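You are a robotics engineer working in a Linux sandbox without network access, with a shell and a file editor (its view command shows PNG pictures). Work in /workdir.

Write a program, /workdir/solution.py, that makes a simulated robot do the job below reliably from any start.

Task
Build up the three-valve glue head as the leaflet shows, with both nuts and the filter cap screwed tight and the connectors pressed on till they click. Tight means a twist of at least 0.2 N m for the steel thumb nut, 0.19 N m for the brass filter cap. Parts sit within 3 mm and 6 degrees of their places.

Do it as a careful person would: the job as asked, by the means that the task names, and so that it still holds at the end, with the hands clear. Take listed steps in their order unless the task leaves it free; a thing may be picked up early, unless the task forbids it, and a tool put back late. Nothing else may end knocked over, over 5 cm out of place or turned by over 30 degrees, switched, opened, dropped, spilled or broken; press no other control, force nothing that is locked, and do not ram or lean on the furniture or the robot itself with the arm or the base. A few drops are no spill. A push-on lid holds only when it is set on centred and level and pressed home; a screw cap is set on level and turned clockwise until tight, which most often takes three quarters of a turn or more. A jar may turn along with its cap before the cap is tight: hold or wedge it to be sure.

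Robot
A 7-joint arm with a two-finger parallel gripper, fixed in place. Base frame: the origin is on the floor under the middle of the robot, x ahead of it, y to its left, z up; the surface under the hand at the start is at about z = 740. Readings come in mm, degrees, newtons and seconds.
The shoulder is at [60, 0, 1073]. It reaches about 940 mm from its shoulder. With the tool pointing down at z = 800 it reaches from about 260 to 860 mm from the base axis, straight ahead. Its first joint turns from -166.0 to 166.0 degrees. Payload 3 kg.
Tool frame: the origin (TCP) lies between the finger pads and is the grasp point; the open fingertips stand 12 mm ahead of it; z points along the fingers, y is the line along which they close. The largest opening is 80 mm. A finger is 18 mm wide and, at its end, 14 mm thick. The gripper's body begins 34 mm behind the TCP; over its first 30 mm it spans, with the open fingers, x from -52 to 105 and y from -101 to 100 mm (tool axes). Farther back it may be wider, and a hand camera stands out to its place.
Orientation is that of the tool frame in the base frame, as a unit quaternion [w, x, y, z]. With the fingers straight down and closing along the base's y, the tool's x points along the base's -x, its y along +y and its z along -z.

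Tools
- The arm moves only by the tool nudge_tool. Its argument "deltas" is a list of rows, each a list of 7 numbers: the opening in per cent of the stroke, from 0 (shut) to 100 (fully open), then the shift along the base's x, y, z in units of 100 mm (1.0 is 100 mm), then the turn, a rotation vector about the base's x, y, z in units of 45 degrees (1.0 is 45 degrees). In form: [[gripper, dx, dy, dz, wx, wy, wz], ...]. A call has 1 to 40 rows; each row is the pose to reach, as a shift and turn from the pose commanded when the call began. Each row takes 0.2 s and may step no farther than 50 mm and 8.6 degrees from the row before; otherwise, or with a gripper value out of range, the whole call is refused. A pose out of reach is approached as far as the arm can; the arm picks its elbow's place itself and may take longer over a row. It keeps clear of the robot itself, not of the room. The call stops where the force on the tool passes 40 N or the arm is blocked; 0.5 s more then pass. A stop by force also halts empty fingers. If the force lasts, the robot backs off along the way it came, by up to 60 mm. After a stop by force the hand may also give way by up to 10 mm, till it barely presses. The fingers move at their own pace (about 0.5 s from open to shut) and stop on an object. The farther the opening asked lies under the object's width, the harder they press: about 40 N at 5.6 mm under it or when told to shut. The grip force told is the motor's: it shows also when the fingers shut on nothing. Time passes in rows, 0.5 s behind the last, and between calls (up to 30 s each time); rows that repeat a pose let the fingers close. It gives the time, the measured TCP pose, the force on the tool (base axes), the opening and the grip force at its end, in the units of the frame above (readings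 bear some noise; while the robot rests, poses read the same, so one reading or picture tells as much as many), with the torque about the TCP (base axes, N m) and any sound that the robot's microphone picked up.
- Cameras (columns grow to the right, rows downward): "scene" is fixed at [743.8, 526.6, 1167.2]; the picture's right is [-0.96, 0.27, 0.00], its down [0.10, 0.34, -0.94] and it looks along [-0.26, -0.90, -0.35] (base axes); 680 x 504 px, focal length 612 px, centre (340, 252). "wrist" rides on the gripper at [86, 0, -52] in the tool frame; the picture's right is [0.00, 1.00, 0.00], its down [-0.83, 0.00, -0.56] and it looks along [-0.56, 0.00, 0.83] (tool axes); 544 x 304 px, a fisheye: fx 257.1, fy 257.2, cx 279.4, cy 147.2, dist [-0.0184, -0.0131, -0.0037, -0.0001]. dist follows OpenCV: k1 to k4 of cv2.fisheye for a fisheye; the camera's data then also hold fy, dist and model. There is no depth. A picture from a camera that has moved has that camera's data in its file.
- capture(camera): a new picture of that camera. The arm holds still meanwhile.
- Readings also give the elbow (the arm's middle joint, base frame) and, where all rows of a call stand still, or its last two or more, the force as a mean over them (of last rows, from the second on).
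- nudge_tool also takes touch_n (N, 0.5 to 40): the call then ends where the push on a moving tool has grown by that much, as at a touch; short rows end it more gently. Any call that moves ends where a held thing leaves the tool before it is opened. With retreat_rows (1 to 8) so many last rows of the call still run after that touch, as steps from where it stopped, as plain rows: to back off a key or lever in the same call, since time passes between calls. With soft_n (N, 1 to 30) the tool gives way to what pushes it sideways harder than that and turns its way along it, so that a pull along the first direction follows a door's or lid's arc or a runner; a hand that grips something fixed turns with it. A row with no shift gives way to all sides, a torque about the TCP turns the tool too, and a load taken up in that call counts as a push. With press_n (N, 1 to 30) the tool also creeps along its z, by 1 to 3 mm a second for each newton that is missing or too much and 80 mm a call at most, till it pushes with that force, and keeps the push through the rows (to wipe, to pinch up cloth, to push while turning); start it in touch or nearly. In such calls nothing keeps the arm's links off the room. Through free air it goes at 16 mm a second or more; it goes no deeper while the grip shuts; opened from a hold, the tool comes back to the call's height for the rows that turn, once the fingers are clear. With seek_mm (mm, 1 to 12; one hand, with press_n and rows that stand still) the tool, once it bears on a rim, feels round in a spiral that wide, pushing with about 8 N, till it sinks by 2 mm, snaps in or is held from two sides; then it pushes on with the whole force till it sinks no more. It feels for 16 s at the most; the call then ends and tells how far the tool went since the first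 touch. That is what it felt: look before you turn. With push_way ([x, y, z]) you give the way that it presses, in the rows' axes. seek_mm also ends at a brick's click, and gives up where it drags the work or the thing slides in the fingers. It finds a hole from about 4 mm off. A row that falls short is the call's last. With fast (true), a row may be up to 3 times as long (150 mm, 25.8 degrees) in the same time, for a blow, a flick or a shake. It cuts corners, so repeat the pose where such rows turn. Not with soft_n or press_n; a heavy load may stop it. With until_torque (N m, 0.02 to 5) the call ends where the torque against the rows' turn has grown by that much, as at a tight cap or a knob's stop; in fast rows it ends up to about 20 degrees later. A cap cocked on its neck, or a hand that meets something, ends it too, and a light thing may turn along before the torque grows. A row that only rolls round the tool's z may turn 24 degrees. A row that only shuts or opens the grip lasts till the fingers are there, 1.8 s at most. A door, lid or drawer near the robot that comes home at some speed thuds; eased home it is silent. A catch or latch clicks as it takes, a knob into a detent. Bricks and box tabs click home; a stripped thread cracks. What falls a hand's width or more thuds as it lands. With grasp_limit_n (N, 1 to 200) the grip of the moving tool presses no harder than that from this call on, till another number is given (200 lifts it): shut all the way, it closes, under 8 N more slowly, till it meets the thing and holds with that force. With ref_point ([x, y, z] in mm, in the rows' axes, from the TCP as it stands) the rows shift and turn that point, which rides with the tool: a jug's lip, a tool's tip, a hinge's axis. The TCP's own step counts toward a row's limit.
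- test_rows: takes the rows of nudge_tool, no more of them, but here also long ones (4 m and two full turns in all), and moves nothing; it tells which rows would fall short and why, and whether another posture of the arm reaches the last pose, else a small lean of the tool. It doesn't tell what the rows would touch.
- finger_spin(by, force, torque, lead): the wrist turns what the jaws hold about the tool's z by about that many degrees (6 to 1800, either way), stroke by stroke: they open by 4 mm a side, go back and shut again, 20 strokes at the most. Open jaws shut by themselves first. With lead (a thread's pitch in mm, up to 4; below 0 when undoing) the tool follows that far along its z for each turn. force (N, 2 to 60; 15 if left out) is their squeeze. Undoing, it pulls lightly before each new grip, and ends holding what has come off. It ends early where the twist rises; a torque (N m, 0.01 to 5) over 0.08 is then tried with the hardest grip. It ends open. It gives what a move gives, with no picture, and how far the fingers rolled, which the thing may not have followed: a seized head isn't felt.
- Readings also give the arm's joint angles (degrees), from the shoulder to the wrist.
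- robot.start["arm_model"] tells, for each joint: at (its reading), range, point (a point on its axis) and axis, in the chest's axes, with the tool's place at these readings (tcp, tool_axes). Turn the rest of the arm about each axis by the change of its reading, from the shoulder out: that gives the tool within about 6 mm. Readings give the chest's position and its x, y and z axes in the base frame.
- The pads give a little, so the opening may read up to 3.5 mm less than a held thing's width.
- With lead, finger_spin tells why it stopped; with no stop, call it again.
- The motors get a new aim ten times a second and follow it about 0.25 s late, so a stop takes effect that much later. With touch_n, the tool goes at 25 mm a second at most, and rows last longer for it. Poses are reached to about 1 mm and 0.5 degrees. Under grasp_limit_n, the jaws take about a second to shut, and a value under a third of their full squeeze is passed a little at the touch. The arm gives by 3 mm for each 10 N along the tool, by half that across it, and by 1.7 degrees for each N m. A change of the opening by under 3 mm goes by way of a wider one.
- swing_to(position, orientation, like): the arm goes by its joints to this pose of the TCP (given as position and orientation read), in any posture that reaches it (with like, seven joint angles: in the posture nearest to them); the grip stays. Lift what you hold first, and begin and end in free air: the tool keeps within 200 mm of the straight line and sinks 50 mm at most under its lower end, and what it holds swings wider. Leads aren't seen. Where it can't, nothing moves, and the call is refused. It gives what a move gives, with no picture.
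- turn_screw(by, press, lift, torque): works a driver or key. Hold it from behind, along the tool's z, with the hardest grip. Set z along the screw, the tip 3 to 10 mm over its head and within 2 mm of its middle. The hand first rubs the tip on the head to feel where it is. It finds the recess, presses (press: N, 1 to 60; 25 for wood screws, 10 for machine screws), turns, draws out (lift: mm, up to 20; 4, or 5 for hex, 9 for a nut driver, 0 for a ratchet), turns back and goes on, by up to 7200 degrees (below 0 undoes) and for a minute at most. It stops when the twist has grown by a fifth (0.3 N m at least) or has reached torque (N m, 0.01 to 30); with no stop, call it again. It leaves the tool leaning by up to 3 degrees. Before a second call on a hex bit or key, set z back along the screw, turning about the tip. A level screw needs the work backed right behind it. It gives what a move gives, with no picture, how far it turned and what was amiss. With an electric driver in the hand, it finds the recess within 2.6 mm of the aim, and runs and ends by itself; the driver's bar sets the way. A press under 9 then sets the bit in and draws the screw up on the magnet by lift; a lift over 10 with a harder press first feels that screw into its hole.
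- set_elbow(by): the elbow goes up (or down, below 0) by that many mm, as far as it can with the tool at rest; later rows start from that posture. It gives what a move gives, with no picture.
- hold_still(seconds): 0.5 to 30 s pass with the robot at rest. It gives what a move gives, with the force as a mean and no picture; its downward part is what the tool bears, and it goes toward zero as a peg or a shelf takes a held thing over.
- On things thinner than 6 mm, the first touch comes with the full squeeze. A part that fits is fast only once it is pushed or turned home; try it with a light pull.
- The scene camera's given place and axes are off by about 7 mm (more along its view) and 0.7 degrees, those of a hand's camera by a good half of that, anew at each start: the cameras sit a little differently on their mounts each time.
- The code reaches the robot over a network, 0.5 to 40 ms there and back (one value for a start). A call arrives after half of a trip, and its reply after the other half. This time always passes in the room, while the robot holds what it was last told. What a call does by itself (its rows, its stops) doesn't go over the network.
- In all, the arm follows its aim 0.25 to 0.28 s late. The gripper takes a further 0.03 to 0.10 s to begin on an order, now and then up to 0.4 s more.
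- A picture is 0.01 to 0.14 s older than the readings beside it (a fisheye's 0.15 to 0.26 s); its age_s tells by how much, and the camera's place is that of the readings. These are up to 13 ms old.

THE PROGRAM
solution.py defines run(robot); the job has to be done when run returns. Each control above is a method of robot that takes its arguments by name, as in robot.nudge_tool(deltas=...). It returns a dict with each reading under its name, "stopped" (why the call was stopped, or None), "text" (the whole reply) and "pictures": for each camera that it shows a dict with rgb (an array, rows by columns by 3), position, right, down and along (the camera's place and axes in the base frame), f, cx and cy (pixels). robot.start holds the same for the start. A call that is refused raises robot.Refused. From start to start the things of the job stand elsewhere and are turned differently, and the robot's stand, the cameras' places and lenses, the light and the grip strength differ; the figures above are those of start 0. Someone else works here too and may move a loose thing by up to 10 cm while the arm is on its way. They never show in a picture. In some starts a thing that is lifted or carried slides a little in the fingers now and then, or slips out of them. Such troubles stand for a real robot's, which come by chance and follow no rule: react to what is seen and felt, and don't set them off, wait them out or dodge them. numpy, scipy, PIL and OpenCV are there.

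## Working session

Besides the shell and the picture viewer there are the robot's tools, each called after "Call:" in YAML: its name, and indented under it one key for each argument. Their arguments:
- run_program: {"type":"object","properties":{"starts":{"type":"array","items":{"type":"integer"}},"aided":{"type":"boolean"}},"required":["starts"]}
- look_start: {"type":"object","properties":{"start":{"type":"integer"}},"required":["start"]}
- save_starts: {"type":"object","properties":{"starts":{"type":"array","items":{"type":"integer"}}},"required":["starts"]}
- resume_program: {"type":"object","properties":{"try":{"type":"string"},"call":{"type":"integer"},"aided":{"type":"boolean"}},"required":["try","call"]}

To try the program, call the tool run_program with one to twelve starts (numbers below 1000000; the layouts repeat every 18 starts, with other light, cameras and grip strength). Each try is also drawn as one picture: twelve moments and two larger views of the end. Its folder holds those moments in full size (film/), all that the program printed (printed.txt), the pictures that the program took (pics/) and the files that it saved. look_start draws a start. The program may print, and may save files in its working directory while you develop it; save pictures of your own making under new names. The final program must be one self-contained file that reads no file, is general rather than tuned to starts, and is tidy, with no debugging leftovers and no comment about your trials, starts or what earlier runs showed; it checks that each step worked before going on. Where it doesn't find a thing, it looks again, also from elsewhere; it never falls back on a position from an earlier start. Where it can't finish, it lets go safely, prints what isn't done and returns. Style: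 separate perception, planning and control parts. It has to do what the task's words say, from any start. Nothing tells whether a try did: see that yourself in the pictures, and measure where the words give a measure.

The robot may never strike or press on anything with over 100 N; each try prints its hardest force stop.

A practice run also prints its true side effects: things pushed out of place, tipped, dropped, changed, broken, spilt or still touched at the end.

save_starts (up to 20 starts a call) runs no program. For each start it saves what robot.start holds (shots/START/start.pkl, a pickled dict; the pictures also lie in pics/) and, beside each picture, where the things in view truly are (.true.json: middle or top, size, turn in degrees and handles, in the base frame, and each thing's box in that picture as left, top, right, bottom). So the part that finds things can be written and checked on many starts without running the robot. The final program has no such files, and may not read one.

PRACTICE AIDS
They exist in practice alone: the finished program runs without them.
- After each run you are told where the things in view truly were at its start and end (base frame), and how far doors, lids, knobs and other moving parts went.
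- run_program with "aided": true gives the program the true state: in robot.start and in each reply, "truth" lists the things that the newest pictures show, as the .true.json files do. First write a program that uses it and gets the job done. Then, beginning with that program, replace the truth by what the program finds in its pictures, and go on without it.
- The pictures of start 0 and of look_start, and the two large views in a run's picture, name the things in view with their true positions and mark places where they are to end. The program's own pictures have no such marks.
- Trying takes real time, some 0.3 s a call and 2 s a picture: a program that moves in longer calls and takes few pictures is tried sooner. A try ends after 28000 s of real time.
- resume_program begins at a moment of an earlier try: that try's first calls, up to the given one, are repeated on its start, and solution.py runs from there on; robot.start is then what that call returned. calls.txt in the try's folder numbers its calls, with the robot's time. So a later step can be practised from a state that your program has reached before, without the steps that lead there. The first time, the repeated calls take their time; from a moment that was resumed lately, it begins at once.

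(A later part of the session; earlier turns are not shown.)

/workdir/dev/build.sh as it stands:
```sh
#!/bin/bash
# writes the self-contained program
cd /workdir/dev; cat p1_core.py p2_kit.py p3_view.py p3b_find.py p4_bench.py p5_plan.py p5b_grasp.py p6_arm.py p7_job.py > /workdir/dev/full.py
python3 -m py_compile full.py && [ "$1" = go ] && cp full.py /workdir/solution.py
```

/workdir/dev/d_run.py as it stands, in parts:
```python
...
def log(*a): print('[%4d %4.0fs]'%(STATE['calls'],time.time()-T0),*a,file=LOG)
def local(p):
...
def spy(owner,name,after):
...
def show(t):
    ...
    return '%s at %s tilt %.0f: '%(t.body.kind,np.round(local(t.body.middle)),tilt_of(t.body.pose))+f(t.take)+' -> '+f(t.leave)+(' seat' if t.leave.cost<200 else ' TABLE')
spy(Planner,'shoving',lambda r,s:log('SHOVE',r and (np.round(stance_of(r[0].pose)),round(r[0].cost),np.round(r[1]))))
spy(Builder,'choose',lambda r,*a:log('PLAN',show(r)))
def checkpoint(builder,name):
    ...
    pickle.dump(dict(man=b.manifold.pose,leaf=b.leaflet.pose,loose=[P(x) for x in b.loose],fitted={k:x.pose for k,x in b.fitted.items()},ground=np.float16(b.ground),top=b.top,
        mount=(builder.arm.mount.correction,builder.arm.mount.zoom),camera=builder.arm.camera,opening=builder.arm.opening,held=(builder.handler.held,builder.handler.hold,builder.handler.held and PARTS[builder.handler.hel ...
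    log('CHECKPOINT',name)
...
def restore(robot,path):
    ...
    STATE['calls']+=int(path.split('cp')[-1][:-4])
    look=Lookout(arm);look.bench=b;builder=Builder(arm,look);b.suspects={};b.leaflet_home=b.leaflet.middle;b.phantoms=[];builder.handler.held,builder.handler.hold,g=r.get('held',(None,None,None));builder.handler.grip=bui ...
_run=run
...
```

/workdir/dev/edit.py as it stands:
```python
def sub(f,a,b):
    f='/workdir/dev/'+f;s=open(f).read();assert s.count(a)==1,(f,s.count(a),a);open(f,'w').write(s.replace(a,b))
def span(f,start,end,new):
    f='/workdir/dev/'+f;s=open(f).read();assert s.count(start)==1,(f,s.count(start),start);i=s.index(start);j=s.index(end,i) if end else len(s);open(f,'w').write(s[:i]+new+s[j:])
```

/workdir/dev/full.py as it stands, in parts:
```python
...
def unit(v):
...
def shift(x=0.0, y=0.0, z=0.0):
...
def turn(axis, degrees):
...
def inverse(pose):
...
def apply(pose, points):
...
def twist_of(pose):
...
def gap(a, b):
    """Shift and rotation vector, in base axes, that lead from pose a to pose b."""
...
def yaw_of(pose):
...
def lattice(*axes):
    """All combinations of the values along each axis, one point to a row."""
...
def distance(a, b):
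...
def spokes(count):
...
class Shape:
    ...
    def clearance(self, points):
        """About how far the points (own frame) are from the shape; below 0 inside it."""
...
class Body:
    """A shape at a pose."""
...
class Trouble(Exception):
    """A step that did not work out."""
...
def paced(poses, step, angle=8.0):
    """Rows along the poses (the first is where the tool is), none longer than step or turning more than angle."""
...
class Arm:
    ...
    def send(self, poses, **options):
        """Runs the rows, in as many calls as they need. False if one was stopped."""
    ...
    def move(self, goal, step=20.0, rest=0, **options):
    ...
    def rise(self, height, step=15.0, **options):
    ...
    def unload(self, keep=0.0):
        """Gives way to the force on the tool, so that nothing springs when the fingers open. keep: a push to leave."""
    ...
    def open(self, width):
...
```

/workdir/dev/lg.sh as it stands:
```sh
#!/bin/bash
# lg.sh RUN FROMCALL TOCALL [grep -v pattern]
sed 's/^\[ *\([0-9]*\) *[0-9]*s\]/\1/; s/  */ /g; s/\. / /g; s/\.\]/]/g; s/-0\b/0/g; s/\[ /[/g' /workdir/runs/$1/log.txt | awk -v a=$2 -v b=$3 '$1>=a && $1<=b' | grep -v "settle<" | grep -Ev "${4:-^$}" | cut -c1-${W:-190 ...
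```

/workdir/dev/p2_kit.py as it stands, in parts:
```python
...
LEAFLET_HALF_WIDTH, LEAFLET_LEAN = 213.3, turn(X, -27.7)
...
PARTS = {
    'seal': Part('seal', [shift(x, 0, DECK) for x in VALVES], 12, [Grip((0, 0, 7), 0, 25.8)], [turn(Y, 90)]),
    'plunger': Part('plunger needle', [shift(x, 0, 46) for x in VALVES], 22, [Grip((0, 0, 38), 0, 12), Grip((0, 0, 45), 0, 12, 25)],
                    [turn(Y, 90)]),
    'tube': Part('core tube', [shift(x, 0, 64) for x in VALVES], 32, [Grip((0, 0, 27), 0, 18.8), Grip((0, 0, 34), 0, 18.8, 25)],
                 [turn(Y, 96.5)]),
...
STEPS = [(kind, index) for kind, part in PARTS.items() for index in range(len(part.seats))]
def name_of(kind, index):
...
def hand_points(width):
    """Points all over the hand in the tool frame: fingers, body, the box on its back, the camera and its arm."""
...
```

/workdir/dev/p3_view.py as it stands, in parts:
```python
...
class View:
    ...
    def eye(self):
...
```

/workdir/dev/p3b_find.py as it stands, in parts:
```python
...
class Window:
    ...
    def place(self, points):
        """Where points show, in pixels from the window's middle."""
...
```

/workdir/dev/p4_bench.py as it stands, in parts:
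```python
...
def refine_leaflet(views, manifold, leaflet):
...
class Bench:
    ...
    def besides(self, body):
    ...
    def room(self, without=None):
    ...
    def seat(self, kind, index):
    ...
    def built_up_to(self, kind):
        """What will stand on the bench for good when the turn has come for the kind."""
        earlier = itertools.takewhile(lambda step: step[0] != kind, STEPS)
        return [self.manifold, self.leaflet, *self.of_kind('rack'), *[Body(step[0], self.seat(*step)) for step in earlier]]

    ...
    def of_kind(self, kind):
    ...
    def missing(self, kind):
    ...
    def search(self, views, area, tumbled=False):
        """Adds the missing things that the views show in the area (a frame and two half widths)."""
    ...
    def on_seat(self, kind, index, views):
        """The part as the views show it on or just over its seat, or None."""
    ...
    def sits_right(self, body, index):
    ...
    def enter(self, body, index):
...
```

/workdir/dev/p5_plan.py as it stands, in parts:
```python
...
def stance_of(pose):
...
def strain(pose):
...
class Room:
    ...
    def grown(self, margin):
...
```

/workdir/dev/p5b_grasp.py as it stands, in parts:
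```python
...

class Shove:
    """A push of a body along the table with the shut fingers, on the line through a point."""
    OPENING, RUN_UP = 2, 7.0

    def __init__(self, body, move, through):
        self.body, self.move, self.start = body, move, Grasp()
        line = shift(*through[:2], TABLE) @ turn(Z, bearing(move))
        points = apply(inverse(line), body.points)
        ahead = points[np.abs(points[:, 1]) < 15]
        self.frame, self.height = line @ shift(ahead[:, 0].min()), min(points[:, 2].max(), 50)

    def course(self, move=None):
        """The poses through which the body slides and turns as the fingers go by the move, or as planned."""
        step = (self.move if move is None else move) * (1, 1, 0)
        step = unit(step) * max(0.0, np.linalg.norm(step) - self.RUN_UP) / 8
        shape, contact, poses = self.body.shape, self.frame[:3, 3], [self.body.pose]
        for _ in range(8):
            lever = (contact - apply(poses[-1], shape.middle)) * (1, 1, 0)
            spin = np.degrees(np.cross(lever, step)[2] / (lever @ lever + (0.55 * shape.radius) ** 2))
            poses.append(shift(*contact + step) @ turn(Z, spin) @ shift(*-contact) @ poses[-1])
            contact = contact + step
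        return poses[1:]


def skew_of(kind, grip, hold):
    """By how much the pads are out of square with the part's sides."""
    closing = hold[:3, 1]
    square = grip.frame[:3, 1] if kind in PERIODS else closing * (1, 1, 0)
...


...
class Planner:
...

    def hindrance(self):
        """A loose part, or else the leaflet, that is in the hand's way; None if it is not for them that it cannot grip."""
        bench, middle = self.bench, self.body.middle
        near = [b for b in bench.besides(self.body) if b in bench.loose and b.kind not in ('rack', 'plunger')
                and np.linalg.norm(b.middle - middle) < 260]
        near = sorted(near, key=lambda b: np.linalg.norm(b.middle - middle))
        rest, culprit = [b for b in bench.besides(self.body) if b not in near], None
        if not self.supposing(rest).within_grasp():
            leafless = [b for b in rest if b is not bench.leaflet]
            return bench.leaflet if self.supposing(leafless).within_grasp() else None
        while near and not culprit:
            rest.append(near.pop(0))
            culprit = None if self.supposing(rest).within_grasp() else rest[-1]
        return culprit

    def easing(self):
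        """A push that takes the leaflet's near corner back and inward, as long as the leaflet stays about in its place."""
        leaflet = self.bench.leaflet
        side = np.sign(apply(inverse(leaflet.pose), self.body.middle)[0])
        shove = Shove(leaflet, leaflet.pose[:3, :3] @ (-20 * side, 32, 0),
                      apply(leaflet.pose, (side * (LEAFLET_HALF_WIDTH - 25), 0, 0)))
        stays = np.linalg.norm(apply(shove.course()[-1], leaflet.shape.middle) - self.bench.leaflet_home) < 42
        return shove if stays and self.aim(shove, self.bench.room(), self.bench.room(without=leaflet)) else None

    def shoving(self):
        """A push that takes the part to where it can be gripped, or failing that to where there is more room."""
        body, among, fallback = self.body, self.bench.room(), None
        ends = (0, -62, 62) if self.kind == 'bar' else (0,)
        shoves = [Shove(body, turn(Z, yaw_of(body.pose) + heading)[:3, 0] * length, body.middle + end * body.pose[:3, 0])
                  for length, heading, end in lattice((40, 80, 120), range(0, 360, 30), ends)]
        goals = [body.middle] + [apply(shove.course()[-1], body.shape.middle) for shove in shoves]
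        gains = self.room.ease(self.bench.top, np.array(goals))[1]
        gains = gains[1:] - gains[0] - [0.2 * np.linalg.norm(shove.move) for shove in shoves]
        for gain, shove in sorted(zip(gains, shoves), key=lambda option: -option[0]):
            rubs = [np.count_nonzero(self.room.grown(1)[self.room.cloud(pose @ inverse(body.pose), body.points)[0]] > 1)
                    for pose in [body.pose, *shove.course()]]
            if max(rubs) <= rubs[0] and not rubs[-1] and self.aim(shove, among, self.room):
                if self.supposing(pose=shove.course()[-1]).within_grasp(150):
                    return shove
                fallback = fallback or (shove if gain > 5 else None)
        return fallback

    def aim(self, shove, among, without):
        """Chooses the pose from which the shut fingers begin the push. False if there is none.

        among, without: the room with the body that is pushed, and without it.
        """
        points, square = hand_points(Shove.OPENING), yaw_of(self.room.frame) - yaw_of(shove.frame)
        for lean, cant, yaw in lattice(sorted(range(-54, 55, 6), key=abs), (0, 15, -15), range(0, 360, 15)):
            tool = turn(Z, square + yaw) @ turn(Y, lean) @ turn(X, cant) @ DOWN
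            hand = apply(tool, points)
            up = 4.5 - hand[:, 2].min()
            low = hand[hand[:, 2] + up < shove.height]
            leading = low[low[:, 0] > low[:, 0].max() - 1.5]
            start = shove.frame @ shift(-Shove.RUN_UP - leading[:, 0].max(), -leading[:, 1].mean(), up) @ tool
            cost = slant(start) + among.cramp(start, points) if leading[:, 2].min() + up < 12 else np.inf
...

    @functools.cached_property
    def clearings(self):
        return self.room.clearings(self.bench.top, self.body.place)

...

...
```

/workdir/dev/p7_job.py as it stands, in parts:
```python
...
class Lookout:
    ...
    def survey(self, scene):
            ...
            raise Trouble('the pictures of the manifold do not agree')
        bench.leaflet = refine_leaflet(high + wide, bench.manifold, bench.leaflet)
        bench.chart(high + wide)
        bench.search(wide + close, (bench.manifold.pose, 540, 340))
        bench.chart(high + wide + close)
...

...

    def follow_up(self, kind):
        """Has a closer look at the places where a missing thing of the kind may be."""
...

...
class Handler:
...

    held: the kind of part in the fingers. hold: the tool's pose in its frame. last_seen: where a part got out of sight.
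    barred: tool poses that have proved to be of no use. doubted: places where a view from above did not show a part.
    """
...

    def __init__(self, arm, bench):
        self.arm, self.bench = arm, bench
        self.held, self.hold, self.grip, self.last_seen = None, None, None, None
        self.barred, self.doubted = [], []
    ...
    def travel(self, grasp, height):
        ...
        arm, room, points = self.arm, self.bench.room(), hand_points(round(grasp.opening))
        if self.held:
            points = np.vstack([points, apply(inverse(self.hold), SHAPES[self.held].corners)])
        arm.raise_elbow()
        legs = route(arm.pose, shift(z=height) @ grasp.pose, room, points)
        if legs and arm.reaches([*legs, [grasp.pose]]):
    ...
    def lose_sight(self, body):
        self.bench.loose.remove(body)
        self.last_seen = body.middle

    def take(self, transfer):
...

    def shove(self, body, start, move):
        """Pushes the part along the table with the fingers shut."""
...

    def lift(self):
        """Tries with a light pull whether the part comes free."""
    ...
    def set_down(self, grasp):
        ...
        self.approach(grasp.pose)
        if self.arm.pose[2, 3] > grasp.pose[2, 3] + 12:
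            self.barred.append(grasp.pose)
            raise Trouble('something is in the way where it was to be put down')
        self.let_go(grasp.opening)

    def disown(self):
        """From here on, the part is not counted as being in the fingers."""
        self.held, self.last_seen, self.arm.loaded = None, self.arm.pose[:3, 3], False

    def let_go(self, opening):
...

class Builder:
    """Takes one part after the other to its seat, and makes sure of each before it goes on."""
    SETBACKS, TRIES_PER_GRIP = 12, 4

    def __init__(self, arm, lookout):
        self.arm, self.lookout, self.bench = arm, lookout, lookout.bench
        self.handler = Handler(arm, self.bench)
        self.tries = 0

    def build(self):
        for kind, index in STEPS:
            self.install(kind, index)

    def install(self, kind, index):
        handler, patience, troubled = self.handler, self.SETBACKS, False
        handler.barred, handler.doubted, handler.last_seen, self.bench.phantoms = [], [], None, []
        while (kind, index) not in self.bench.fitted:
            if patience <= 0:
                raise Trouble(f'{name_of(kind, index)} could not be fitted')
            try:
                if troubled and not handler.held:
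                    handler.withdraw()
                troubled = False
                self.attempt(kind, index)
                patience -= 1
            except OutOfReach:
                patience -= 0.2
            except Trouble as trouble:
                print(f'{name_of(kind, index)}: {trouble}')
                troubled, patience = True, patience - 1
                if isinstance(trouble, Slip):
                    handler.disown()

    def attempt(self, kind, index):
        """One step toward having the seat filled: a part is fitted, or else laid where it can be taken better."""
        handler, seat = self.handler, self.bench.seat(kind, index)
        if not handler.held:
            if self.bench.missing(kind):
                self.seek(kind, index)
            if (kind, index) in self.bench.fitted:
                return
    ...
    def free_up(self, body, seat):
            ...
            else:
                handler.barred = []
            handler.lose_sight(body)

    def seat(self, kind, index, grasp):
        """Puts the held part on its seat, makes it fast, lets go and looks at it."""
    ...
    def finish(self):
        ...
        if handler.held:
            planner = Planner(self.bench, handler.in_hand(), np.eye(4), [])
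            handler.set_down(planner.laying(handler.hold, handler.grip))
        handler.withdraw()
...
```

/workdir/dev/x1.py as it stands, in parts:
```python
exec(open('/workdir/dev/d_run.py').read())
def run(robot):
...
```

Call:
resume_program:
  try: "028_start35"
  call: 394
  aided: true

```text
start 35: the program ran to its end; ended at 643 s after 38 calls; force stops 0; side effects: none; picture: runs/030_start35/film.png
truly, at the start (base frame, mm): small blue seal middle [441.0, 323.0, 744.0], turned -94.0 degrees; plunger needle middle [308.0, 653.0, 769.0], turned -44.0 degrees; core tube middle [557.0, 543.0, 766.0], turned -60.0 degrees; black valve coil middle [465.0, 222.0, 757.0], turned 60.0 degrees; small blue seal middle [306.0, 753.0, 744.0], turned -149.0 degrees; plunger needle middle [341.0, 622.0, 769.0], turned -44.0 degrees; core tube middle [355.0, 776.0, 766.0], turned -49.0 degrees; black valve coil middle [552.0, 204.0, 757.0], turned -44.0 degrees; small blue seal middle [340.0, 457.0, 744.0], turned -22.0 degrees; plunger needle middle [374.0, 591.0, 769.0], turned -44.0 degrees; core tube middle [346.0, 537.0, 766.0], turned -170.0 degrees; black valve coil middle [481.0, 103.0, 757.0], turned 139.0 degrees; red clamp bar middle [614.0, 474.0, 745.0], turned 72.0 degrees; short filter screen middle [400.0, 374.0, 763.0], turned 1.0 degrees; grey connector middle [671.0, 286.0, 752.0], turned -61.0 degrees; grey connector middle [849.0, 275.0, 752.0], turned 131.0 degrees
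truly, at the end (base frame, mm): small blue seal middle [480.0, 426.0, 800.0], turned -73.0 degrees; core tube middle [480.0, 426.0, 829.0], turned -60.0 degrees; black valve coil middle [517.0, 370.0, 827.0], turned -46.0 degrees; core tube middle [526.0, 380.0, 829.0], turned -48.0 degrees; black valve coil middle [425.0, 462.0, 827.0], turned -45.0 degrees; small blue seal middle [434.0, 472.0, 800.0], turned -27.0 degrees; core tube middle [434.0, 472.0, 829.0], turned 180.0 degrees; black valve coil middle [471.0, 417.0, 827.0], turned -45.0 degrees; red clamp bar middle [559.0, 468.0, 745.0], turned 152.0 degrees; short filter screen middle [400.0, 374.0, 763.0], turned 1.0 degrees; grey connector middle [688.0, 258.0, 752.0], turned -60.0 degrees; grey connector middle [849.0, 275.0, 752.0], turned 131.0 degrees; grey connector middle [716.0, 128.0, 752.0], turned 96.0 degrees; steel thumb nut middle [719.0, 318.0, 747.0], turned 130.0 degrees; steel thumb nut middle [759.0, 191.0, 747.0], turned -9.0 degrees; brass filter cap middle [712.0, 437.0, 761.0], turned -34.0 degrees
```

```bash
cd /workdir/dev; ./lg.sh 030_start35 0 999 "follow<|open|raise_el|view v" | cut -c1-220
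```

```text
394 bar [589.48 422.54 764 0 0 -186.43] 6.606328312136299 23.155998934726455
399 [(array([24.9, 58.7, 8 ]), 164, 146)]
400 move n5 p[80.5 75.6 30.1] q3 24 q7 -170 F[0 0 0] Tz 0.01 w 2.0 g 0 t 599 
401 move n8 p[79.7 75.6 24.2] q3 24 q7 -171 F[0 -1 1] Tz 0.01 w 2.0 g 0 t 601 {'touch_n': 2} stopped in row 7: force changed by as much as was asked
402 move n11 p[79.3 115.6 22.2] q3 24 q7 -172 F[-1 -1 5] Tz 0.01 w 2.0 g 0 t 604 {'press_n': 5, 'push_way': [0, 0, -1]} 
403 move<rise n6 p[78.9 116.4 80 ] q3 26 q7 -172 F[0 0 0] Tz 0.00 w 2.0 g 0 t 605 
404 [(array([26.3, 85.6, 5 ]), 180, 152)]
404 nut [696.98 339.13 768 0 0 -16.99] 0.0 0.0
409 []
410 move n5 p[214.7 93.5 35.4] q3 -6 q7 -21 F[0 0 0] Tz 0.01 w 2.0 g 0 t 614 
411 move n9 p[214.9 92.3 27.3] q3 -6 q7 -21 F[-1 0 0] Tz 0.02 w 2.0 g 0 t 617 {'touch_n': 2} stopped in row 8: force changed by as much as was asked
412 move n11 p[255.3 92.1 27.2] q3 -6 q7 -24 F[-2 1 4] Tz 0.02 w 2.3 g 1 t 619 {'press_n': 4, 'push_way': [0, 0, -1]} 
413 move<rise n6 p[255.3 91.6 86 ] q3 -6 q7 -23 F[0 0 0] Tz 0.00 w 2.1 g 0 t 621 
414 []
414 connector [669.57 286.23 779.89 -21.22 21.21 -19.86] 4.092270934862881 0.0
418 [(array([234.2, 36.1, 12 ]), 0, -61), (array([367.9, 154.1, 12 ]), 0, 131)]
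419 move n5 p[233.8 35.8 46.4] q3 -9 q7 -18 F[0 0 0] Tz 0.02 w 2.1 g 0 t 626 
420 move n8 p[233.5 36 39 ] q3 -9 q7 -18 F[0 0 1] Tz 0.02 w 2.1 g 0 t 628 {'touch_n': 2} stopped in row 6: force changed by as much as was asked
421 move n11 p[273.4 25.4 39 ] q3 -10 q7 -21 F[0 1 2] Tz 0.01 w 2.1 g 1 t 630 {'press_n': 4, 'push_way': [0, 0, -1]} 
422 move<rise n6 p[272.6 25.2 97.5] q3 -10 q7 -21 F[0 0 0] Tz 0.00 w 1.9 g 0 t 632 
423 [(array([266 , 28.3, 12 ]), 0, -60), (array([367.9, 154.1, 12 ]), 0, 131)]
423 cap [708.98 438.83 795 0 0 -10.95] 4.517462798848783 0.0
427 []
428 move n5 p[152.3 169.8 61.1] q3 -3 q7 -12 F[1 0 0] Tz 0.00 w 1.9 g 0 t 637 
429 move n8 p[152.2 171.8 54.3] q3 -3 q7 -12 F[0 0 1] Tz 0.00 w 1.9 g 0 t 639 {'touch_n': 2} stopped in row 7: force changed by as much as was asked
430 move n8 p[182.1 172.3 57.2] q3 -3 q7 -14 F[-2 0 7] Tz 0.00 w 2.2 g 1 t 641 {'press_n': 4, 'push_way': [0, 0, -1]} 
431 move<rise n6 p[183 171.3 112.6] q3 -3 q7 -14 F[0 -1 -1] Tz 0.02 w 2.0 g 0 t 643 
432 []
```

```bash
cd /workdir/dev; python3 - <<'E'
from edit import *
span('p5b_grasp.py','class Shove:','def skew_of(kind','''class Shove:
    """The shut fingertips bear on a point of a body and slide it along the table by the move."""
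    OPENING = 2

    def __init__(self, body, contact, move):
        self.body, self.contact, self.move, self.start = body, contact, move, Grasp()

    def course(self, share=1.0):
        """The poses through which the body slides and turns over so much of the move."""
        shape, step, contact, poses = self.body.shape, share * self.move / 8, self.contact, [self.body.pose]
        for _ in range(8):
            lever = (contact - apply(poses[-1], shape.middle)) * (1, 1, 0)
            spin = np.degrees(np.cross(lever, step)[2] / (lever @ lever + (0.55 * shape.radius) ** 2))
            poses.append(shift(*contact + step) @ turn(Z, spin) @ shift(*-contact) @ poses[-1])
            contact = contact + step
        return poses


def top_spots(body):
    """The middle of the body's top, and spots all round it a little inside its edge."""
    top = body.points[body.points[:, 2] > body.points[:, 2].max() - 2]
    middle = np.r_[(top.min(0) + top.max(0))[:2] / 2, top[:, 2].max()]
    rays = (top[np.unique((top @ spokes(8).T).argmax(0))] - middle) * (1, 1, 0)
    return [middle, *(middle + ray * max(0.6, 1 - 12 / np.linalg.norm(ray)) for ray in rays if np.linalg.norm(ray) > 6)]


''')
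span('p5b_grasp.py','    def easing(self):','    @functools.cached_property\n    def clearings','''    def easing(self):
        """A push that takes the leaflet's near corner back and inward, as long as the leaflet stays about in its place."""
        leaflet = self.bench.leaflet
        side = np.sign(apply(inverse(leaflet.pose), self.body.middle)[0])
        spot = apply(leaflet.pose, (side * (LEAFLET_HALF_WIDTH - 20), -14, 5))
        shove = Shove(leaflet, spot, leaflet.pose[:3, :3] @ (-23 * side, 40, 0))
        stays = np.linalg.norm(apply(shove.course(0.85)[-1], leaflet.shape.middle) - self.bench.leaflet_home) < 42
        return shove if stays and self.aim(shove, self.touches(spot), self.bench.room(without=leaflet)) else None

    def shoving(self):
        """A drag on the part's top that takes it to where it can be gripped, or else to where there is more room.

        Also tells which of the two it is.
        """
        body, spots, fallback = self.body, top_spots(self.body), None
        moves = [turn(Z, yaw_of(self.room.frame) + heading)[:3, 0] * length
                 for length, heading in lattice((35, 80), range(0, 360, 30))]
        starts = [self.touches(spot + 1.5 * Z) for spot in spots]
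        options = [(Shove(body, spot, move), poses) for spot, poses in zip(spots, starts) for move in moves if poses]
        goals = [body.middle] + [apply(shove.course()[-1], body.shape.middle) for shove, _ in options]
        gains = self.room.ease(self.bench.top, np.array(goals))[1]
        gains = gains[1:] - gains[0] - [0.2 * np.linalg.norm(shove.move) + 0.5 * poses[0].cost for shove, poses in options]
        for k in np.argsort(-gains):
            shove, poses = options[k]
            rubs = [np.count_nonzero(self.room.grown(1)[self.room.cloud(pose @ inverse(body.pose), body.points)[0]] > 1)
                    for pose in shove.course()]
            if max(rubs) <= rubs[0] and not rubs[-1] and self.aim(shove, poses, self.room):
                there = self.supposing(pose=shove.course()[-1])
                if any(there.taking(hold, grip)[0].cost < 150 for hold, grip in holds_of(self.kind)):
                    return shove, True
                fallback = fallback or shove
        return fallback, False

    def touches(self, spot):
        """The best poses in which the lowest edge of the shut fingertips is at the spot."""
        found, points = [], hand_points(Shove.OPENING)
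        for lean, yaw in lattice(range(-54, 55, 3), range(0, 360, 10)):
            tool = turn(Z, yaw_of(self.room.frame) + yaw) @ turn(Y, lean) @ DOWN
            pose = shift(*spot - apply(tool, (-9 * np.sign(lean), 0, 12))) @ tool
            cost = slant(pose) + self.whole_room.cramp(pose, points)
            if cost < np.inf and self.allows(pose):
                found.append(Grasp(pose, Shove.OPENING, cost + strain(pose)))
        return sorted((start for start in found if start.cost < np.inf), key=lambda start: start.cost)[:30]

    @staticmethod
    def aim(shove, starts, room):
        """Gives the shove that start from which the hand has the most room on its way. False if there is none."""
        for start in starts:
            if start.cost < shove.start.cost:
                way = [shift(*share * shove.move) @ start.pose for share in np.linspace(0.1, 1, 7)]
                cost = start.cost + strain(way[-1]) + max(room.cramp(pose, hand_points(start.opening)) for pose in way)
                shove.start = min(shove.start, Grasp(start.pose, start.opening, cost), key=lambda grasp: grasp.cost)
        return shove.start.cost < np.inf

    @functools.cached_property
    def whole_room(self):
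        return self.bench.room()

''')
E
python3 - <<'E'
exec(open('/workdir/dev/d_head.py').read())
t=turn(Y,30)@DOWN;print(apply(t,(-9,0,12)),apply(t,(9,0,12)))
E
cat > t45.py <<'E'
import sys;sys.argv=sys.argv[:1];exec(open('t40.py').read())
def sh(s,b):
    back=inverse(b.manifold.pose)
    return s and ('move',(back[:3,:3]@s.move).round(),'at',apply(back,s.contact).round(),'start',stance_of(s.start.pose)[3:].round(),round(s.start.cost),'ends',twist_of(back@s.course()[-1])[[0,1,5]].round())
def test(b,n):
    P=Planner(b,n,b.seat(n.kind,0),[]);t0=time.time();s,free=P.shoving();print(n.kind,apply(inverse(b.manifold.pose),n.middle).round(),'r %.0f'%np.hypot(*(n.middle-SHOULDER)[:2]),sh(s,b),free,'%.1fs'%(time.time()-t0),flush=True)
b=lcp('028_start35',363);V=lvs('028_start35',[67,68,69],b);b.search(V,(b.manifold.pose,170,170),True);n=b.of_kind('bar')[0];test(b,n)
b,c=lastcp('028_start33','seal');n=b.of_kind('seal')[-1];test(b,n)
print(sh(Planner(b,n,b.seat('seal',2),[]).easing(),b))
b,c=lastcp('028_start27','filter');n=b.of_kind('filter')[-1];test(b,n)
b,c=lastcp('028_start29','seal');n=b.of_kind('seal')[-1]
for r in (885,895,904,915,925):
    n.pose=b.manifold.pose@shift(-310,340);d=unit((n.place-SHOULDER)*(1,1,0));n.pose=shift(*d*(r-np.hypot(*(n.place-SHOULDER)[:2])))@n.pose;print(solvable(b,n),end=' ');test(b,n)
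E
python3 t45.py
```

```text
[  1.79   0.   -14.89] [-13.79   0.    -5.89]
bar [23. 60.  5.] r 659 ('move', array([-40.,  69.,  -0.]), 'at', array([23., 60., 10.]), 'start', array([  -8.,   16., -162.]), 81, 'ends', array([ -17.,  129., -169.])) True 1.8s
seal [-228.  309.    4.] r 873 ('move', array([-69., -40.,   0.]), 'at', array([-231.,  302.,    8.]), 'start', array([ -13.,  -37., -144.]), 144, 'ends', array([-293.,  266.,   49.])) True 2.7s
('move', array([27., 37., -0.]), 'at', array([-175.,  237.,    5.]), 'start', array([ -4., -21.,  24.]), 29, 'ends', array([ 45., 249., -11.]))
filter [ 58. -49.  23.] r 482 None False 1.5s
True seal [-307.  328.    4.] r 885 ('move', array([ -0., -35.,  -0.]), 'at', array([-310.,  321.,    8.]), 'start', array([   6.,  -32., -175.]), 60, 'ends', array([-309.,  294.,   18.])) True 11.1s
False seal [-309.  338.    4.] r 895 ('move', array([ -0., -35.,  -0.]), 'at', array([-307.,  331.,    8.]), 'start', array([   7.,  -38., -176.]), 92, 'ends', array([-307.,  303.,  -18.])) True 11.3s
False seal [-312.  347.    4.] r 904 None False 9.0s
False seal [-314.  357.    4.] r 915 None False 6.8s
False seal [-317.  367.    4.] r 925 None False 5.8s
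```

```bash
cd /workdir/dev; cat > t47.py <<'E'
import sys;S=int(sys.argv[1]);sys.argv=sys.argv[:1];exec(open('t40.py').read());rng=np.random.default_rng(S)
C,total=cases(900);fails=0
for b,body,m,r in C:
    if abs(m[0])>213 and m[1]>20 and r>840 and not solvable(b,body):
        fails+=1;P=Planner(b,body,b.seat(body.kind,0),[]);s,free=P.shoving();e=P.easing();res=[]
        for f in (.55,.85) if e else ():
            bb=copy.copy(b);bb.leaflet=Body('leaflet',e.course(f)[-1]);res.append(solvable(bb,body))
        print(body.kind,np.round(m[:2]),'r %.0f'%r,'drag',s and round(s.start.cost),free,'ease',res,flush=True)
print(fails,total)
E
export OMP_NUM_THREADS=1; (timeout 550 python3 t47.py 2 > /tmp/a.txt &  timeout 550 python3 t47.py 3 > /tmp/b.txt; wait); cat /tmp/a.txt /tmp/b.txt
```

```text
bar [403.  52.] r 870 drag 37 True ease [False, False]
seal [-258.  143.] r 858 drag None False ease [True, True]
seal [-253.   88.] r 876 drag None False ease [True, True]
seal [-255.  144.] r 859 drag None False ease [False, True]
nut [287. 104.] r 881 drag None False ease [True, True]
connector [260.  81.] r 861 drag 28 True ease [False, True]
connector [-296.   92.] r 883 drag 58 True ease [False, True]
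bar [-317.   28.] r 873 drag 43 True ease [True, True]
connector [300.  59.] r 878 drag 51 True ease [True, True]
coil [284.  52.] r 880 drag 46 True ease [False, True]
connector [-302.   77.] r 870 drag 36 True ease [True, True]
bar [-319.  156.] r 880 drag 60 True ease [False, False]
coil [298.  57.] r 876 drag 40 True ease [True, True]
nut [-271.   83.] r 873 drag 114 True ease [True, True]
nut [-288.   81.] r 878 drag 62 True ease [True, True]
15 10449
tube [-277.   96.] r 882 drag 57 True ease [True, True]
filter [252.  73.] r 883 drag 64 True ease [True, True]
nut [-277.  153.] r 870 drag None False ease [True, True]
coil [-288.   38.] r 872 drag 34 True ease [True, True]
seal [-264.   89.] r 876 drag None False ease [False, True]
coil [292. 126.] r 874 drag 59 True ease [True, True]
coil [269.  45.] r 866 drag 27 True ease [True, True]
seal [250.  86.] r 855 drag 64 True ease [True, True]
connector [-259.   91.] r 875 drag None False ease [False, False]
connector [253.  71.] r 877 drag 58 True ease [True, True]
connector [274. 110.] r 853 drag 42 True ease [False, False]
connector [274.  66.] r 876 drag 58 True ease [True, True]
nut [249.  58.] r 877 drag 60 True ease [True, True]
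connector [266.  32.] r 883 drag 34 True ease [True, True]
coil [250.  37.] r 842 drag 20 True ease [True, True]
coil [281.  88.] r 872 drag 37 True ease [True, True]
filter [-256.   87.] r 871 drag 51 True ease [True, True]
nut [249.  82.] r 860 drag 53 True ease [True, True]
seal [-257.   74.] r 859 drag 81 True ease [True, True]
cap [254. 136.] r 874 drag None False ease [False, True]
connector [255.  93.] r 872 drag 71 True ease [False, False]
connector [-283.   80.] r 869 drag 35 True ease [False, True]
connector [-262.   94.] r 879 drag None False ease [False, True]
nut [256.  71.] r 876 drag 60 True ease [True, True]
connector [-266.   85.] r 868 drag 75 True ease [True, True]
seal [-272.   66.] r 880 drag 84 True ease [True, True]
connector [-273.   88.] r 881 drag 84 True ease [True, True]
connector [307. 106.] r 858 drag 29 True ease [True, True]
coil [-268.   99.] r 882 drag None False ease [False, False]
bar [333.  30.] r 863 drag 30 True ease [False, False]
seal [254.  59.] r 871 drag 90 True ease [True, True]
connector [295.  46.] r 880 drag 64 True ease [True, True]
connector [-268.   85.] r 868 drag 87 True ease [True, True]
connector [-254.   58.] r 866 drag 51 True ease [True, True]
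connector [295.  76.] r 877 drag 58 True ease [True, True]
connector [252.  68.] r 847 drag 22 True ease [True, True]
36 10112
```

```bash
cd /workdir/dev; python3 - <<'E'
from edit import *
span('p5b_grasp.py','    def hindrance(self):','    def shoving(self):','''    def hindrance(self):
        """The nearest loose part without which this one could be gripped, or None."""
        others = self.bench.besides(self.body)
        movable = [body for body in others if body in self.bench.loose and body.kind not in ('rack', 'plunger')]
        for body in sorted(movable, key=lambda body: distance(body.pose, self.body.pose)):
            rest = [other for other in others if other is not body]
            if distance(body.pose, self.body.pose) < 260 and self.supposing(rest).within_grasp():
                return body
        return None

    def easing(self):
        """A short push on the leaflet's near corner, back and inward, after which the part could be gripped; or None."""
        leaflet = self.bench.leaflet
        side = np.sign(apply(inverse(leaflet.pose), self.body.middle)[0])
        spot = apply(leaflet.pose, (side * (LEAFLET_HALF_WIDTH - 20), -14, 5))
        shove = Shove(leaflet, spot, leaflet.pose[:3, :3] @ (-23 * side, 40, 0))
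        moved = Body('leaflet', shove.course(0.85)[-1])
        rest = [body for body in self.bench.besides(self.body) if body is not leaflet]
        if np.linalg.norm(moved.middle - self.bench.leaflet_home) < 42 and self.supposing([*rest, moved]).within_grasp():
            return shove if self.aim(shove, self.touches(spot), self.bench.room(without=leaflet)) else None
        return None

''')
sub('p4_bench.py','''        """What will stand on the bench for good when the turn has come for the kind."""
        earlier = itertools.takewhile(lambda step: step[0] != kind, STEPS)
''','''        """What will stand on the bench for good when the turn has come for the last part of the kind."""
        earlier = STEPS[:STEPS.index((kind, len(PARTS[kind].seats) - 1))]
''')
# ---- job
sub('p7_job.py','''    def follow_up(self, kind):''','''    def relocate_leaflet(self):
        bench, room = self.bench, self.bench.room()
        views = [view for x in (-150, 150) for view in self.view(room, apply(bench.leaflet.pose, (x, 0, 0)), 280)]
        if views:
            bench.leaflet = refine_leaflet(views, bench.manifold, bench.leaflet)

    def follow_up(self, kind):''')
sub('p7_job.py','''        bench.leaflet = refine_leaflet(high + wide, bench.manifold, bench.leaflet)
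''','''        bench.leaflet = refine_leaflet(high + wide, bench.manifold, bench.leaflet)
        bench.leaflet_home = bench.leaflet.middle
''')
sub('p7_job.py',"hold: the tool's pose in its frame. last_seen: where a part got out of sight.","hold: the tool's pose in its frame.\n    lost: the kind of part that got out of sight last, and where.")
sub('p7_job.py',"self.held, self.hold, self.grip, self.last_seen = None, None, None, None","self.held, self.hold, self.grip, self.lost = None, None, None, None")
sub('p7_job.py',"        self.last_seen = body.middle\n","        self.lost = body.kind, body.middle\n")
span('p7_job.py','    def shove(self, body, start, move):','    def lift(self):','''    def shove(self, shove, **options):
        """Slides the body along the table with the fingers shut."""
        arm, start = self.arm, shove.start
        self.travel(start, self.HOVER)
        self.barred.append(start.pose)
        arm.open(start.opening)
        self.approach(start.pose)
        first = arm.pose
        if distance(first, start.pose) < 8:
            arm.send([first] * 3 + paced([first, shift(*shove.move) @ first], 4), **options)
            arm.unload()
            share = gap(first, arm.pose)[0] @ shove.move / (shove.move @ shove.move)
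            shove.body.pose = shove.course(share)[-1]
        arm.rise(self.HOVER, rest=1)

''')
sub('p7_job.py','''        if self.arm.pose[2, 3] > grasp.pose[2, 3] + 12:
            self.barred.append(grasp.pose)
            raise Trouble('something is in the way where it was to be put down')
''','')
sub('p7_job.py','''        self.held, self.last_seen, self.arm.loaded = None, self.arm.pose[:3, 3], False
''','''        if self.held:
            self.lost = self.held, self.arm.pose[:3, 3]
        self.held, self.arm.loaded = None, False
''')
span('p7_job.py','class Builder:','    def seat(self, kind, index, grasp):','''class Builder:
    """Takes one part after the other to its seat, and makes sure of each before it goes on.

    foreseen: the loose parts of which it has been thought out whether the growing head will hem them in.
    """
    SETBACKS, TRIES_PER_GRIP = 20, 4

    def __init__(self, arm, lookout):
        self.arm, self.lookout, self.bench = arm, lookout, lookout.bench
        self.handler = Handler(arm, self.bench)
        self.tries, self.foreseen = 0, []

    def build(self):
        for kind, index in STEPS:
            self.install(kind, index)

    def install(self, kind, index):
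        handler, patience, troubled = self.handler, self.SETBACKS, False
        handler.barred, handler.doubted, handler.lost, self.bench.phantoms = [], [], None, []
        while (kind, index) not in self.bench.fitted:
            if patience <= 0:
                raise Trouble(f'{name_of(kind, index)} could not be fitted')
            try:
                if troubled and not handler.held:
                    handler.withdraw()
                troubled = False
                self.attempt(kind, index)
                patience -= 0.7
            except OutOfReach:
                patience -= 0.3
            except Trouble as trouble:
                print(f'{name_of(kind, index)}: {trouble}')
                troubled, patience = True, patience - 1
                if isinstance(trouble, Slip):
                    handler.disown()

    def planner(self, body):
        """A planner for the body's way to the first free seat of its kind."""
        index = sum(kind == body.kind for kind, _ in self.bench.fitted)
        return Planner(self.bench, body, self.bench.seat(body.kind, index), self.handler.barred)

    def attempt(self, kind, index):
        """One step toward having the seat filled: a part is fitted, or else one is put where it is handier."""
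        handler, seat = self.handler, self.bench.seat(kind, index)
        if not handler.held:
            self.seek(kind, index)
            transfer = None if (kind, index) in self.bench.fitted else self.choose(kind, index)
            if transfer is None:
                return None
            handler.take(transfer)
            self.tries = 0
            if not handler.lift():
                if PARTS[kind].thread and distance(handler.in_hand().pose, seat) < PARTS[kind].thread + 5:
                    return self.screw(kind, index)
                handler.disown()
                raise Trouble('what the fingers hold does not come free')
        planner = self.planner(handler.in_hand())
        grasp = planner.seating(handler.hold, handler.grip, stance_of(self.arm.pose)[5])
        if handler.held == kind and grasp.cost < np.inf and self.tries < self.TRIES_PER_GRIP:
            return self.seat(kind, index, grasp)
        return handler.set_down(planner.laying(handler.hold, handler.grip))

    def seek(self, kind, index):
        """Finds the parts that are unaccounted for. One that was lost near its seat may have fallen onto it."""
        bench, seat = self.bench, self.bench.seat(kind, index)[:3, 3]
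        (lost, near), self.handler.lost = self.handler.lost or (kind, None), None
        if lost == kind and bench.missing(kind) and near is not None and np.hypot(*(near - seat)[:2]) < 45:
            body = bench.on_seat(kind, index, self.lookout.circle(seat, 200))
            if body and bench.sits_right(body, index) and not (PARTS[kind].thread or kind == 'connector'):
                bench.enter(body, index)
            elif body:
                bench.loose.append(body)
        if bench.missing(lost):
            self.lookout.look_for(lost, near)
        if lost != kind and bench.missing(kind):
            self.lookout.look_for(kind, None)

    def choose(self, kind, index):
        """The next transfer, or None if something was pushed aside instead.

        A part that is in the way at the seat goes first, then any that would be hemmed in later, then the handiest.
        """
        seat, bodies = self.bench.seat(kind, index), self.bench.of_kind(kind)
        if not bodies:
            raise Trouble('none is in sight')
        astray = [body for body in bodies if distance(body.pose, seat) < 30]
        best = Transfer() if astray else self.rescue(kind)
        if not best.body:
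            best = min((self.planner(body).plan() for body in astray or bodies), key=lambda plan: plan.cost)
        return best if best.body else self.make_room((astray or bodies)[0])

    def rescue(self, kind):
        """A transfer for a part that stands so near the manifold that the hand would not get round it later."""
        for body in self.bench.loose:
            near = self.bench.manifold.shape.clearance(apply(inverse(self.bench.manifold.pose), body.points)).min() < 120
            if near and body.kind in PARTS and body not in self.foreseen:
                planner = self.planner(body)
                if not planner.supposing(self.bench.built_up_to(body.kind)).within_grasp(100):
                    transfer = planner.plan() if body.kind == kind else planner.aside()
                    if transfer.body:
                        return transfer
                self.foreseen.append(body)
        return Transfer()

    def make_room(self, body):
        """Has a closer look at a part that the hand cannot get round, and moves it or what is in the way.

        Gives the transfer for that, or None if it was done by pushing.
        """
        handler = self.handler
        self.lookout.examine(body.middle)
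        if body not in self.bench.loose:
            handler.lost = body.kind, body.middle
            raise Trouble('it is not to be seen where it was')
        planner = self.planner(body)
        transfer = planner.plan()
        if transfer.body:
            return transfer
        drag, enough = planner.shoving()
        if not enough:
            hindrance = planner.hindrance()
            transfer = self.planner(hindrance).aside() if hindrance else transfer
            if transfer.body:
                return transfer
            push = planner.easing()
            if push:
                handler.shove(push, touch_n=12)
                return self.lookout.relocate_leaflet()
        if drag:
            handler.shove(drag, press_n=4, push_way=[0, 0, -1])
        handler.lose_sight(body)
        if not drag:
            handler.barred.clear()
            raise Trouble('the hand cannot get round it as it lies')
        return None

''')
sub('p7_job.py','''            planner = Planner(self.bench, handler.in_hand(), np.eye(4), [])
            handler.set_down(planner.laying(handler.hold, handler.grip))''','''            handler.barred = []
            handler.set_down(self.planner(handler.in_hand()).laying(handler.hold, handler.grip))''')
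sub('d_run.py',"last_seen=builder.handler.last_seen)","lost=builder.handler.lost,home=b.leaflet_home)")
sub('d_run.py',"builder.handler.last_seen=r['last_seen']","builder.handler.lost=r.get('lost') or (None if r.get('last_seen') is None else ([s for s in STEPS if s not in b.fitted][0][0],r['last_seen']))")
sub('d_run.py',"""spy(Planner,'shoving',lambda r,s:log('SHOVE',r and (np.round(stance_of(r[0].pose)),round(r[0].cost),np.round(r[1]))))
spy(Builder,'choose',lambda r,*a:log('PLAN',show(r)))""","""def shv(s): return s and (s.body.kind,np.round(local(s.contact)),'by',np.round(local(s.contact+s.move)-local(s.contact)),np.round(stance_of(s.start.pose)[3:]),round(s.start.cost))
spy(Planner,'shoving',lambda r,s:log('SHOVE',shv(r[0]),r[1]))
spy(Planner,'easing',lambda r,s:log('EASE',shv(r)))
spy(Planner,'hindrance',lambda r,s:log('HINDRANCE',r and r.kind))
spy(Builder,'rescue',lambda r,*a:r.body and log('RESCUE',r.body.kind))
spy(Builder,'choose',lambda r,*a:r and log('PLAN',show(r)))""")
E
grep -n "last_seen" p*.py; ./build.sh; cat > t48.py <<'E'
__name__='x';exec(open('t39.py').read().split('if len(A)')[0])
class L: pass
for run,c in FIRST:
    b=lcp(run,c);l=L();l.bench=b;B=Builder(None,l);t0=time.time();out=[]
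    while True:
        t=B.rescue('seal')
        if not t.body: break
        B.foreseen.append(t.body);out.append((t.body.kind,apply(inverse(b.manifold.pose),t.body.middle)[:2].round(),'->',apply(inverse(b.manifold.pose),t.leave.pose[:3,3])[:2].round(),show(t,b)[:40]))
    print(run,len(B.foreseen),'%.1fs'%(time.time()-t0),*out)
E
python3 t48.py
```

```text
025_start0 12 2.2s
028_start1 13 4.6s ('bar', array([ 80., -67.]), '->', array([ 485., -165.]), 'roll   80 lean 45 cant  0 op 32 c 166 ->')
027_start2 10 0.7s
027_start21 11 1.2s
027_start4 14 1.2s
028_start5 14 0.9s
027_start24 13 1.1s
028_start7 11 1.0s
027_start26 11 0.8s
028_start27 11 12.4s ('filter', array([ 58., -48.]), '->', array([ 475., -135.]), 'roll  -21 lean 15 cant  0 op 37 c  19 ->')
028_start28 12 3.6s
028_start29 11 0.7s
028_start30 8 0.5s
028_start32 10 0.8s
028_start33 12 0.9s
028_start34 14 1.2s
028_start35 13 1.1s
```

```bash
cd /workdir/dev; for r in 028_start32 028_start7; do grep -n "TROUBLE\|passe\|40 N\|blocked" ../runs/$r/log.txt | sed 's/  */ /g' | cut -c1-200; done; cat ../runs/028_start32/printed.txt | head
```

```text
104:[ 101 453s] squeeze<take n2 p[-118.1 -192.2 15.2] q3 8 q7 -8 F[-2. -0. 8.] Tz -0.03 w 30.1 g 0 t 154 {'grasp_limit_n': 35.0} stopped in row 1: force passed its limit at 40 N (the readings are from
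105:[ 101 453s] TROUBLE seal 2 the fingers closed to 30.1 mm
157:[ 146 507s] TROUBLE seal 2 it is not to be seen where it was
350:[ 317 705s] TROUBLE tube 2 it does not go onto its seat
361:[ 326 728s] TROUBLE tube 2 it does not go onto its seat
417:[ 375 786s] TROUBLE coil 1 the part slipped out of the fingers
50:[ 52 365s] TROUBLE seal 0 it is not to be seen where it was
143:[ 132 472s] open<let_go<seat n2 p[64.9 -1. 68.6] q3 -1 q7 64 F[-1. 0. 6.] Tz 0.01 w 34.4 g 0 t 196 stopped in row 1: force passed its limit at 40 N (the readings are from after the stop)
693:[ 644 1092s] TROUBLE connector 0 it has slid in the fingers
725:[ 670 1149s] TROUBLE connector 1 it has slid in the fingers
757:[ 696 1199s] TROUBLE connector 2 it has slid in the fingers
784:[ 723 1249s] TROUBLE connector 2 the part slipped out of the fingers
869:[ 806 1419s] TROUBLE connector 2 it has slid in the fingers
935:[ 864 1506s] TROUBLE cap 0 the part slipped out of the fingers
1162:[1100 1720s] TROUBLE cap 0 the part slipped out of the fingers
seal 3: the fingers closed to 30.1 mm
seal 3: it is not to be seen where it was
core tube 3: it does not go onto its seat
core tube 3: it does not go onto its seat
valve coil 2: the part slipped out of the fingers
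The glue head is built up.
```

```bash
cd /workdir/dev; W=260 ./lg.sh 028_start32 93 103 "view v|raise_el"; echo; W=230 ./lg.sh 028_start32 306 336 "view v|raise_el|follow<"; echo; W=260 ./lg.sh 028_start7 124 134 "view v|raise_el|follow<"
```

```text
93 move<rise<let_go<seat n5 p[-1.3 0.5 120.2] q3 11 q7 -44 F[-1 0 1] Tz 0.03 w 33.4 g 0 t 144 
94 refit on_seat<inspect<seat seal share 0.91 [0.2 0.7 0.1 0.4 0.2 0 ] truth-seen [-1.1 0.1 0.1] tilt 0 dyaw 0
94 CHECKPOINT seal 2
94 PLAN seal at [-117 -193 4] tilt 0: roll -34 lean 10 cant 0 op 42 c 9 -> roll 79 lean 10 cant 0 op 34 c 15 seat
96 follow<travel<take n13 p[-114.8 -190.2 65.8] q3 15 q7 -17 F[0 0 0] Tz 0.01 w 33.4 g 0 t 148 
97 open<take n2 p[-114.8 -190.2 65.8] q3 15 q7 -17 F[0 0 0] Tz 0.01 w 41.7 g 0 t 150 
98 confirm take seal [-117 -192 4] True 0.92(0.84) truth-seen [-1 0.1 0 ] tilt 0 dyaw 0
99 approach<take n6 p[-119 -193.2 18.4] q3 9 q7 -9 F[0 0 0] Tz 0.00 w 41.7 g 0 t 152 {'touch_n': 8} 
100 move<approach<take n3 p[-118 -191.8 14.4] q3 8 q7 -8 F[1 1 0] Tz 0.04 w 41.7 g 0 t 154 {'touch_n': 8} 
101 squeeze<take n2 p[-118.1 -192.2 15.2] q3 8 q7 -8 F[-2 0 8] Tz 0.03 w 30.1 g 0 t 154 {'grasp_limit_n': 35.0} stopped in row 1: force passed its limit at 40 N (the readings are from after the stop)
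101 TROUBLE seal 2 the fingers closed to 30.1 mm
102 move<unload<withdraw n4 p[-118 -192.3 16 ] q3 8 q7 -8 F[0 0 0] Tz 0.00 w 24.6 g 30 t 156 
103 open<withdraw n2 p[-118 -192.3 16 ] q3 8 q7 -8 F[0 0 0] Tz 0.01 w 32.6 g 0 t 157 

307 squeeze<take n2 p[-362.9 89.5 32.7] q3 3 q7 -42 F[0 0 0] Tz 0.02 w 18.3 g 30 t 430 {'grasp_limit_n': 35.0} 
308 move<rise<lift n3 p[-362.6 89.2 42.4] q3 3 q7 -42 F[0 0 -1] Tz 0.01 w 18.3 g 30 t 432 {'touch_n': 15} 
312 slide tube None truth-seen [0 0.5 -2.4] tilt 0 dyaw 0
313 move<insert<seat n5 p[64.5 0.4 130.6] q3 -10 q7 -50 F[0 0 -1] Tz 0.01 w 18.1 g 30 t 442 {'touch_n': 8} 
314 insert<seat n13 p[65.2 0.3 99.3] q3 -9 q7 -51 F[0 -1 0] Tz 0.05 w 18.1 g 30 t 445 {'touch_n': 8} stopped in row 13: force changed by as much as was asked
315 insert<seat n2 p[66.6 -2.6 100.3] q3 -9 q7 -51 F[-1 2 7] Tz 0.00 w 18.2 g 30 t 452 {'press_n': 10, 'seek_mm': 4, 'push_way': [0, 0, -1]} the tool went since the first touch: [-3.1, -1.4, 1.1] / stopped in row 2: it sank and be
316 move<unload<seat n4 p[66.1 -3.4 100.9] q3 -9 q7 -51 F[0 -1 -1] Tz 0.03 w 18.2 g 30 t 454 
317 move<seat n9 p[64.6 0.6 144.2] q3 -10 q7 -49 F[0 0 -1] Tz 0.00 w 18.2 g 30 t 456 
317 TROUBLE tube 2 it does not go onto its seat
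317 CHECKPOINT tube 2
320 slide tube None truth-seen [0.2 0.4 -2.8] tilt 6 dyaw 0
321 move<insert<seat n5 p[65.3 0.3 130.7] q3 -9 q7 -50 F[0 0 -1] Tz 0.02 w 18.2 g 30 t 460 {'touch_n': 8} 
323 insert<seat n13 p[65.6 0.7 103.5] q3 -9 q7 -50 F[-1 0 1] Tz 0.02 w 18.2 g 30 t 464 {'touch_n': 8} stopped in row 9: force changed by as much as was asked
324 insert<seat n2 p[64.8 -1.7 99.1] q3 -8 q7 -50 F[-2 0 7] Tz 0.02 w 18.2 g 30 t 470 {'press_n': 10, 'seek_mm': 4, 'push_way': [0, 0, -1]} the tool went since the first touch: [-2.2, 0.3, 0.1] / stopped in row 2: it sank and bear
325 move<unload<seat n4 p[64.8 -1.9 100.3] q3 -8 q7 -50 F[0 0 -1] Tz 0.03 w 18.2 g 30 t 472 
326 move<seat n9 p[64.8 0.2 144.4] q3 -9 q7 -49 F[0 0 -1] Tz 0.02 w 18.2 g 31 t 474 
326 TROUBLE tube 2 it does not go onto its seat
326 CHECKPOINT tube 2
329 slide tube None truth-seen [0.3 0.6 -2.9] tilt 2 dyaw 0
330 move<insert<seat n5 p[63.8 0.6 130 ] q3 -8 q7 -50 F[0 0 -1] Tz 0.01 w 18.2 g 30 t 478 {'touch_n': 8} 
333 insert<seat n13 p[64.5 0.8 98.8] q3 -8 q7 -50 F[0 -1 0] Tz 0.02 w 18.2 g 30 t 483 {'touch_n': 8} stopped in row 13: force changed by as much as was asked
334 unload<let_go<seat n3 p[64.6 0.8 98.8] q3 -8 q7 -50 F[0 0 0] Tz 0.00 w 18.2 g 30 t 484 
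335 open<let_go<seat n2 p[65.6 1.1 98.5] q3 -8 q7 -50 F[0 0 0] Tz 0.03 w 27.1 g 0 t 485 
336 move<rise<let_go<seat n5 p[65.9 0.5 148.4] q3 -8 q7 -49 F[0 0 0] Tz 0.00 w 27.1 g 0 t 487 

126 slide seal None truth-seen [0.2 0.1 0.5] tilt 0 dyaw 0
127 move<insert<seat n5 p[66.2 0.6 81.9] q3 -1 q7 64 F[0 0 1] Tz 0.01 w 25.2 g 21 t 190 {'touch_n': 8} 
129 insert<seat n8 p[64.6 0.1 68.5] q3 -1 q7 64 F[0 -1 4] Tz 0.01 w 25.2 g 21 t 193 {'touch_n': 8} 
130 unload<let_go<seat n3 p[64.6 0.1 68.5] q3 -1 q7 64 F[0 0 4] Tz 0.01 w 25.2 g 21 t 194 
131 move<unload<let_go<seat n4 p[64.6 0.1 68.5] q3 -1 q7 64 F[-1 0 3] Tz 0.01 w 25.2 g 20 t 195 
132 open<let_go<seat n2 p[64.9 -1 68.6] q3 -1 q7 64 F[-1 0 6] Tz 0.01 w 34.4 g 0 t 196 stopped in row 1: force passed its limit at 40 N (the readings are from after the stop)
133 move<rise<let_go<seat n5 p[64.8 -1.4 117.6] q3 -2 q7 64 F[0 1 0] Tz 0.01 w 34.4 g 0 t 198 
134 refit on_seat<inspect<seat seal share 0.71 [0 0.2 0.4 0 0.1 0 ] truth-seen [0.4 0.9 0.4] tilt 0 dyaw 0
134 CHECKPOINT plunger 0
134 PLAN plunger at [-286 -27 29] tilt 0: roll -45 lean 0 cant 0 op 28 c 0 -> roll -47 lean 0 cant 0 op 20 c 0 seat
```

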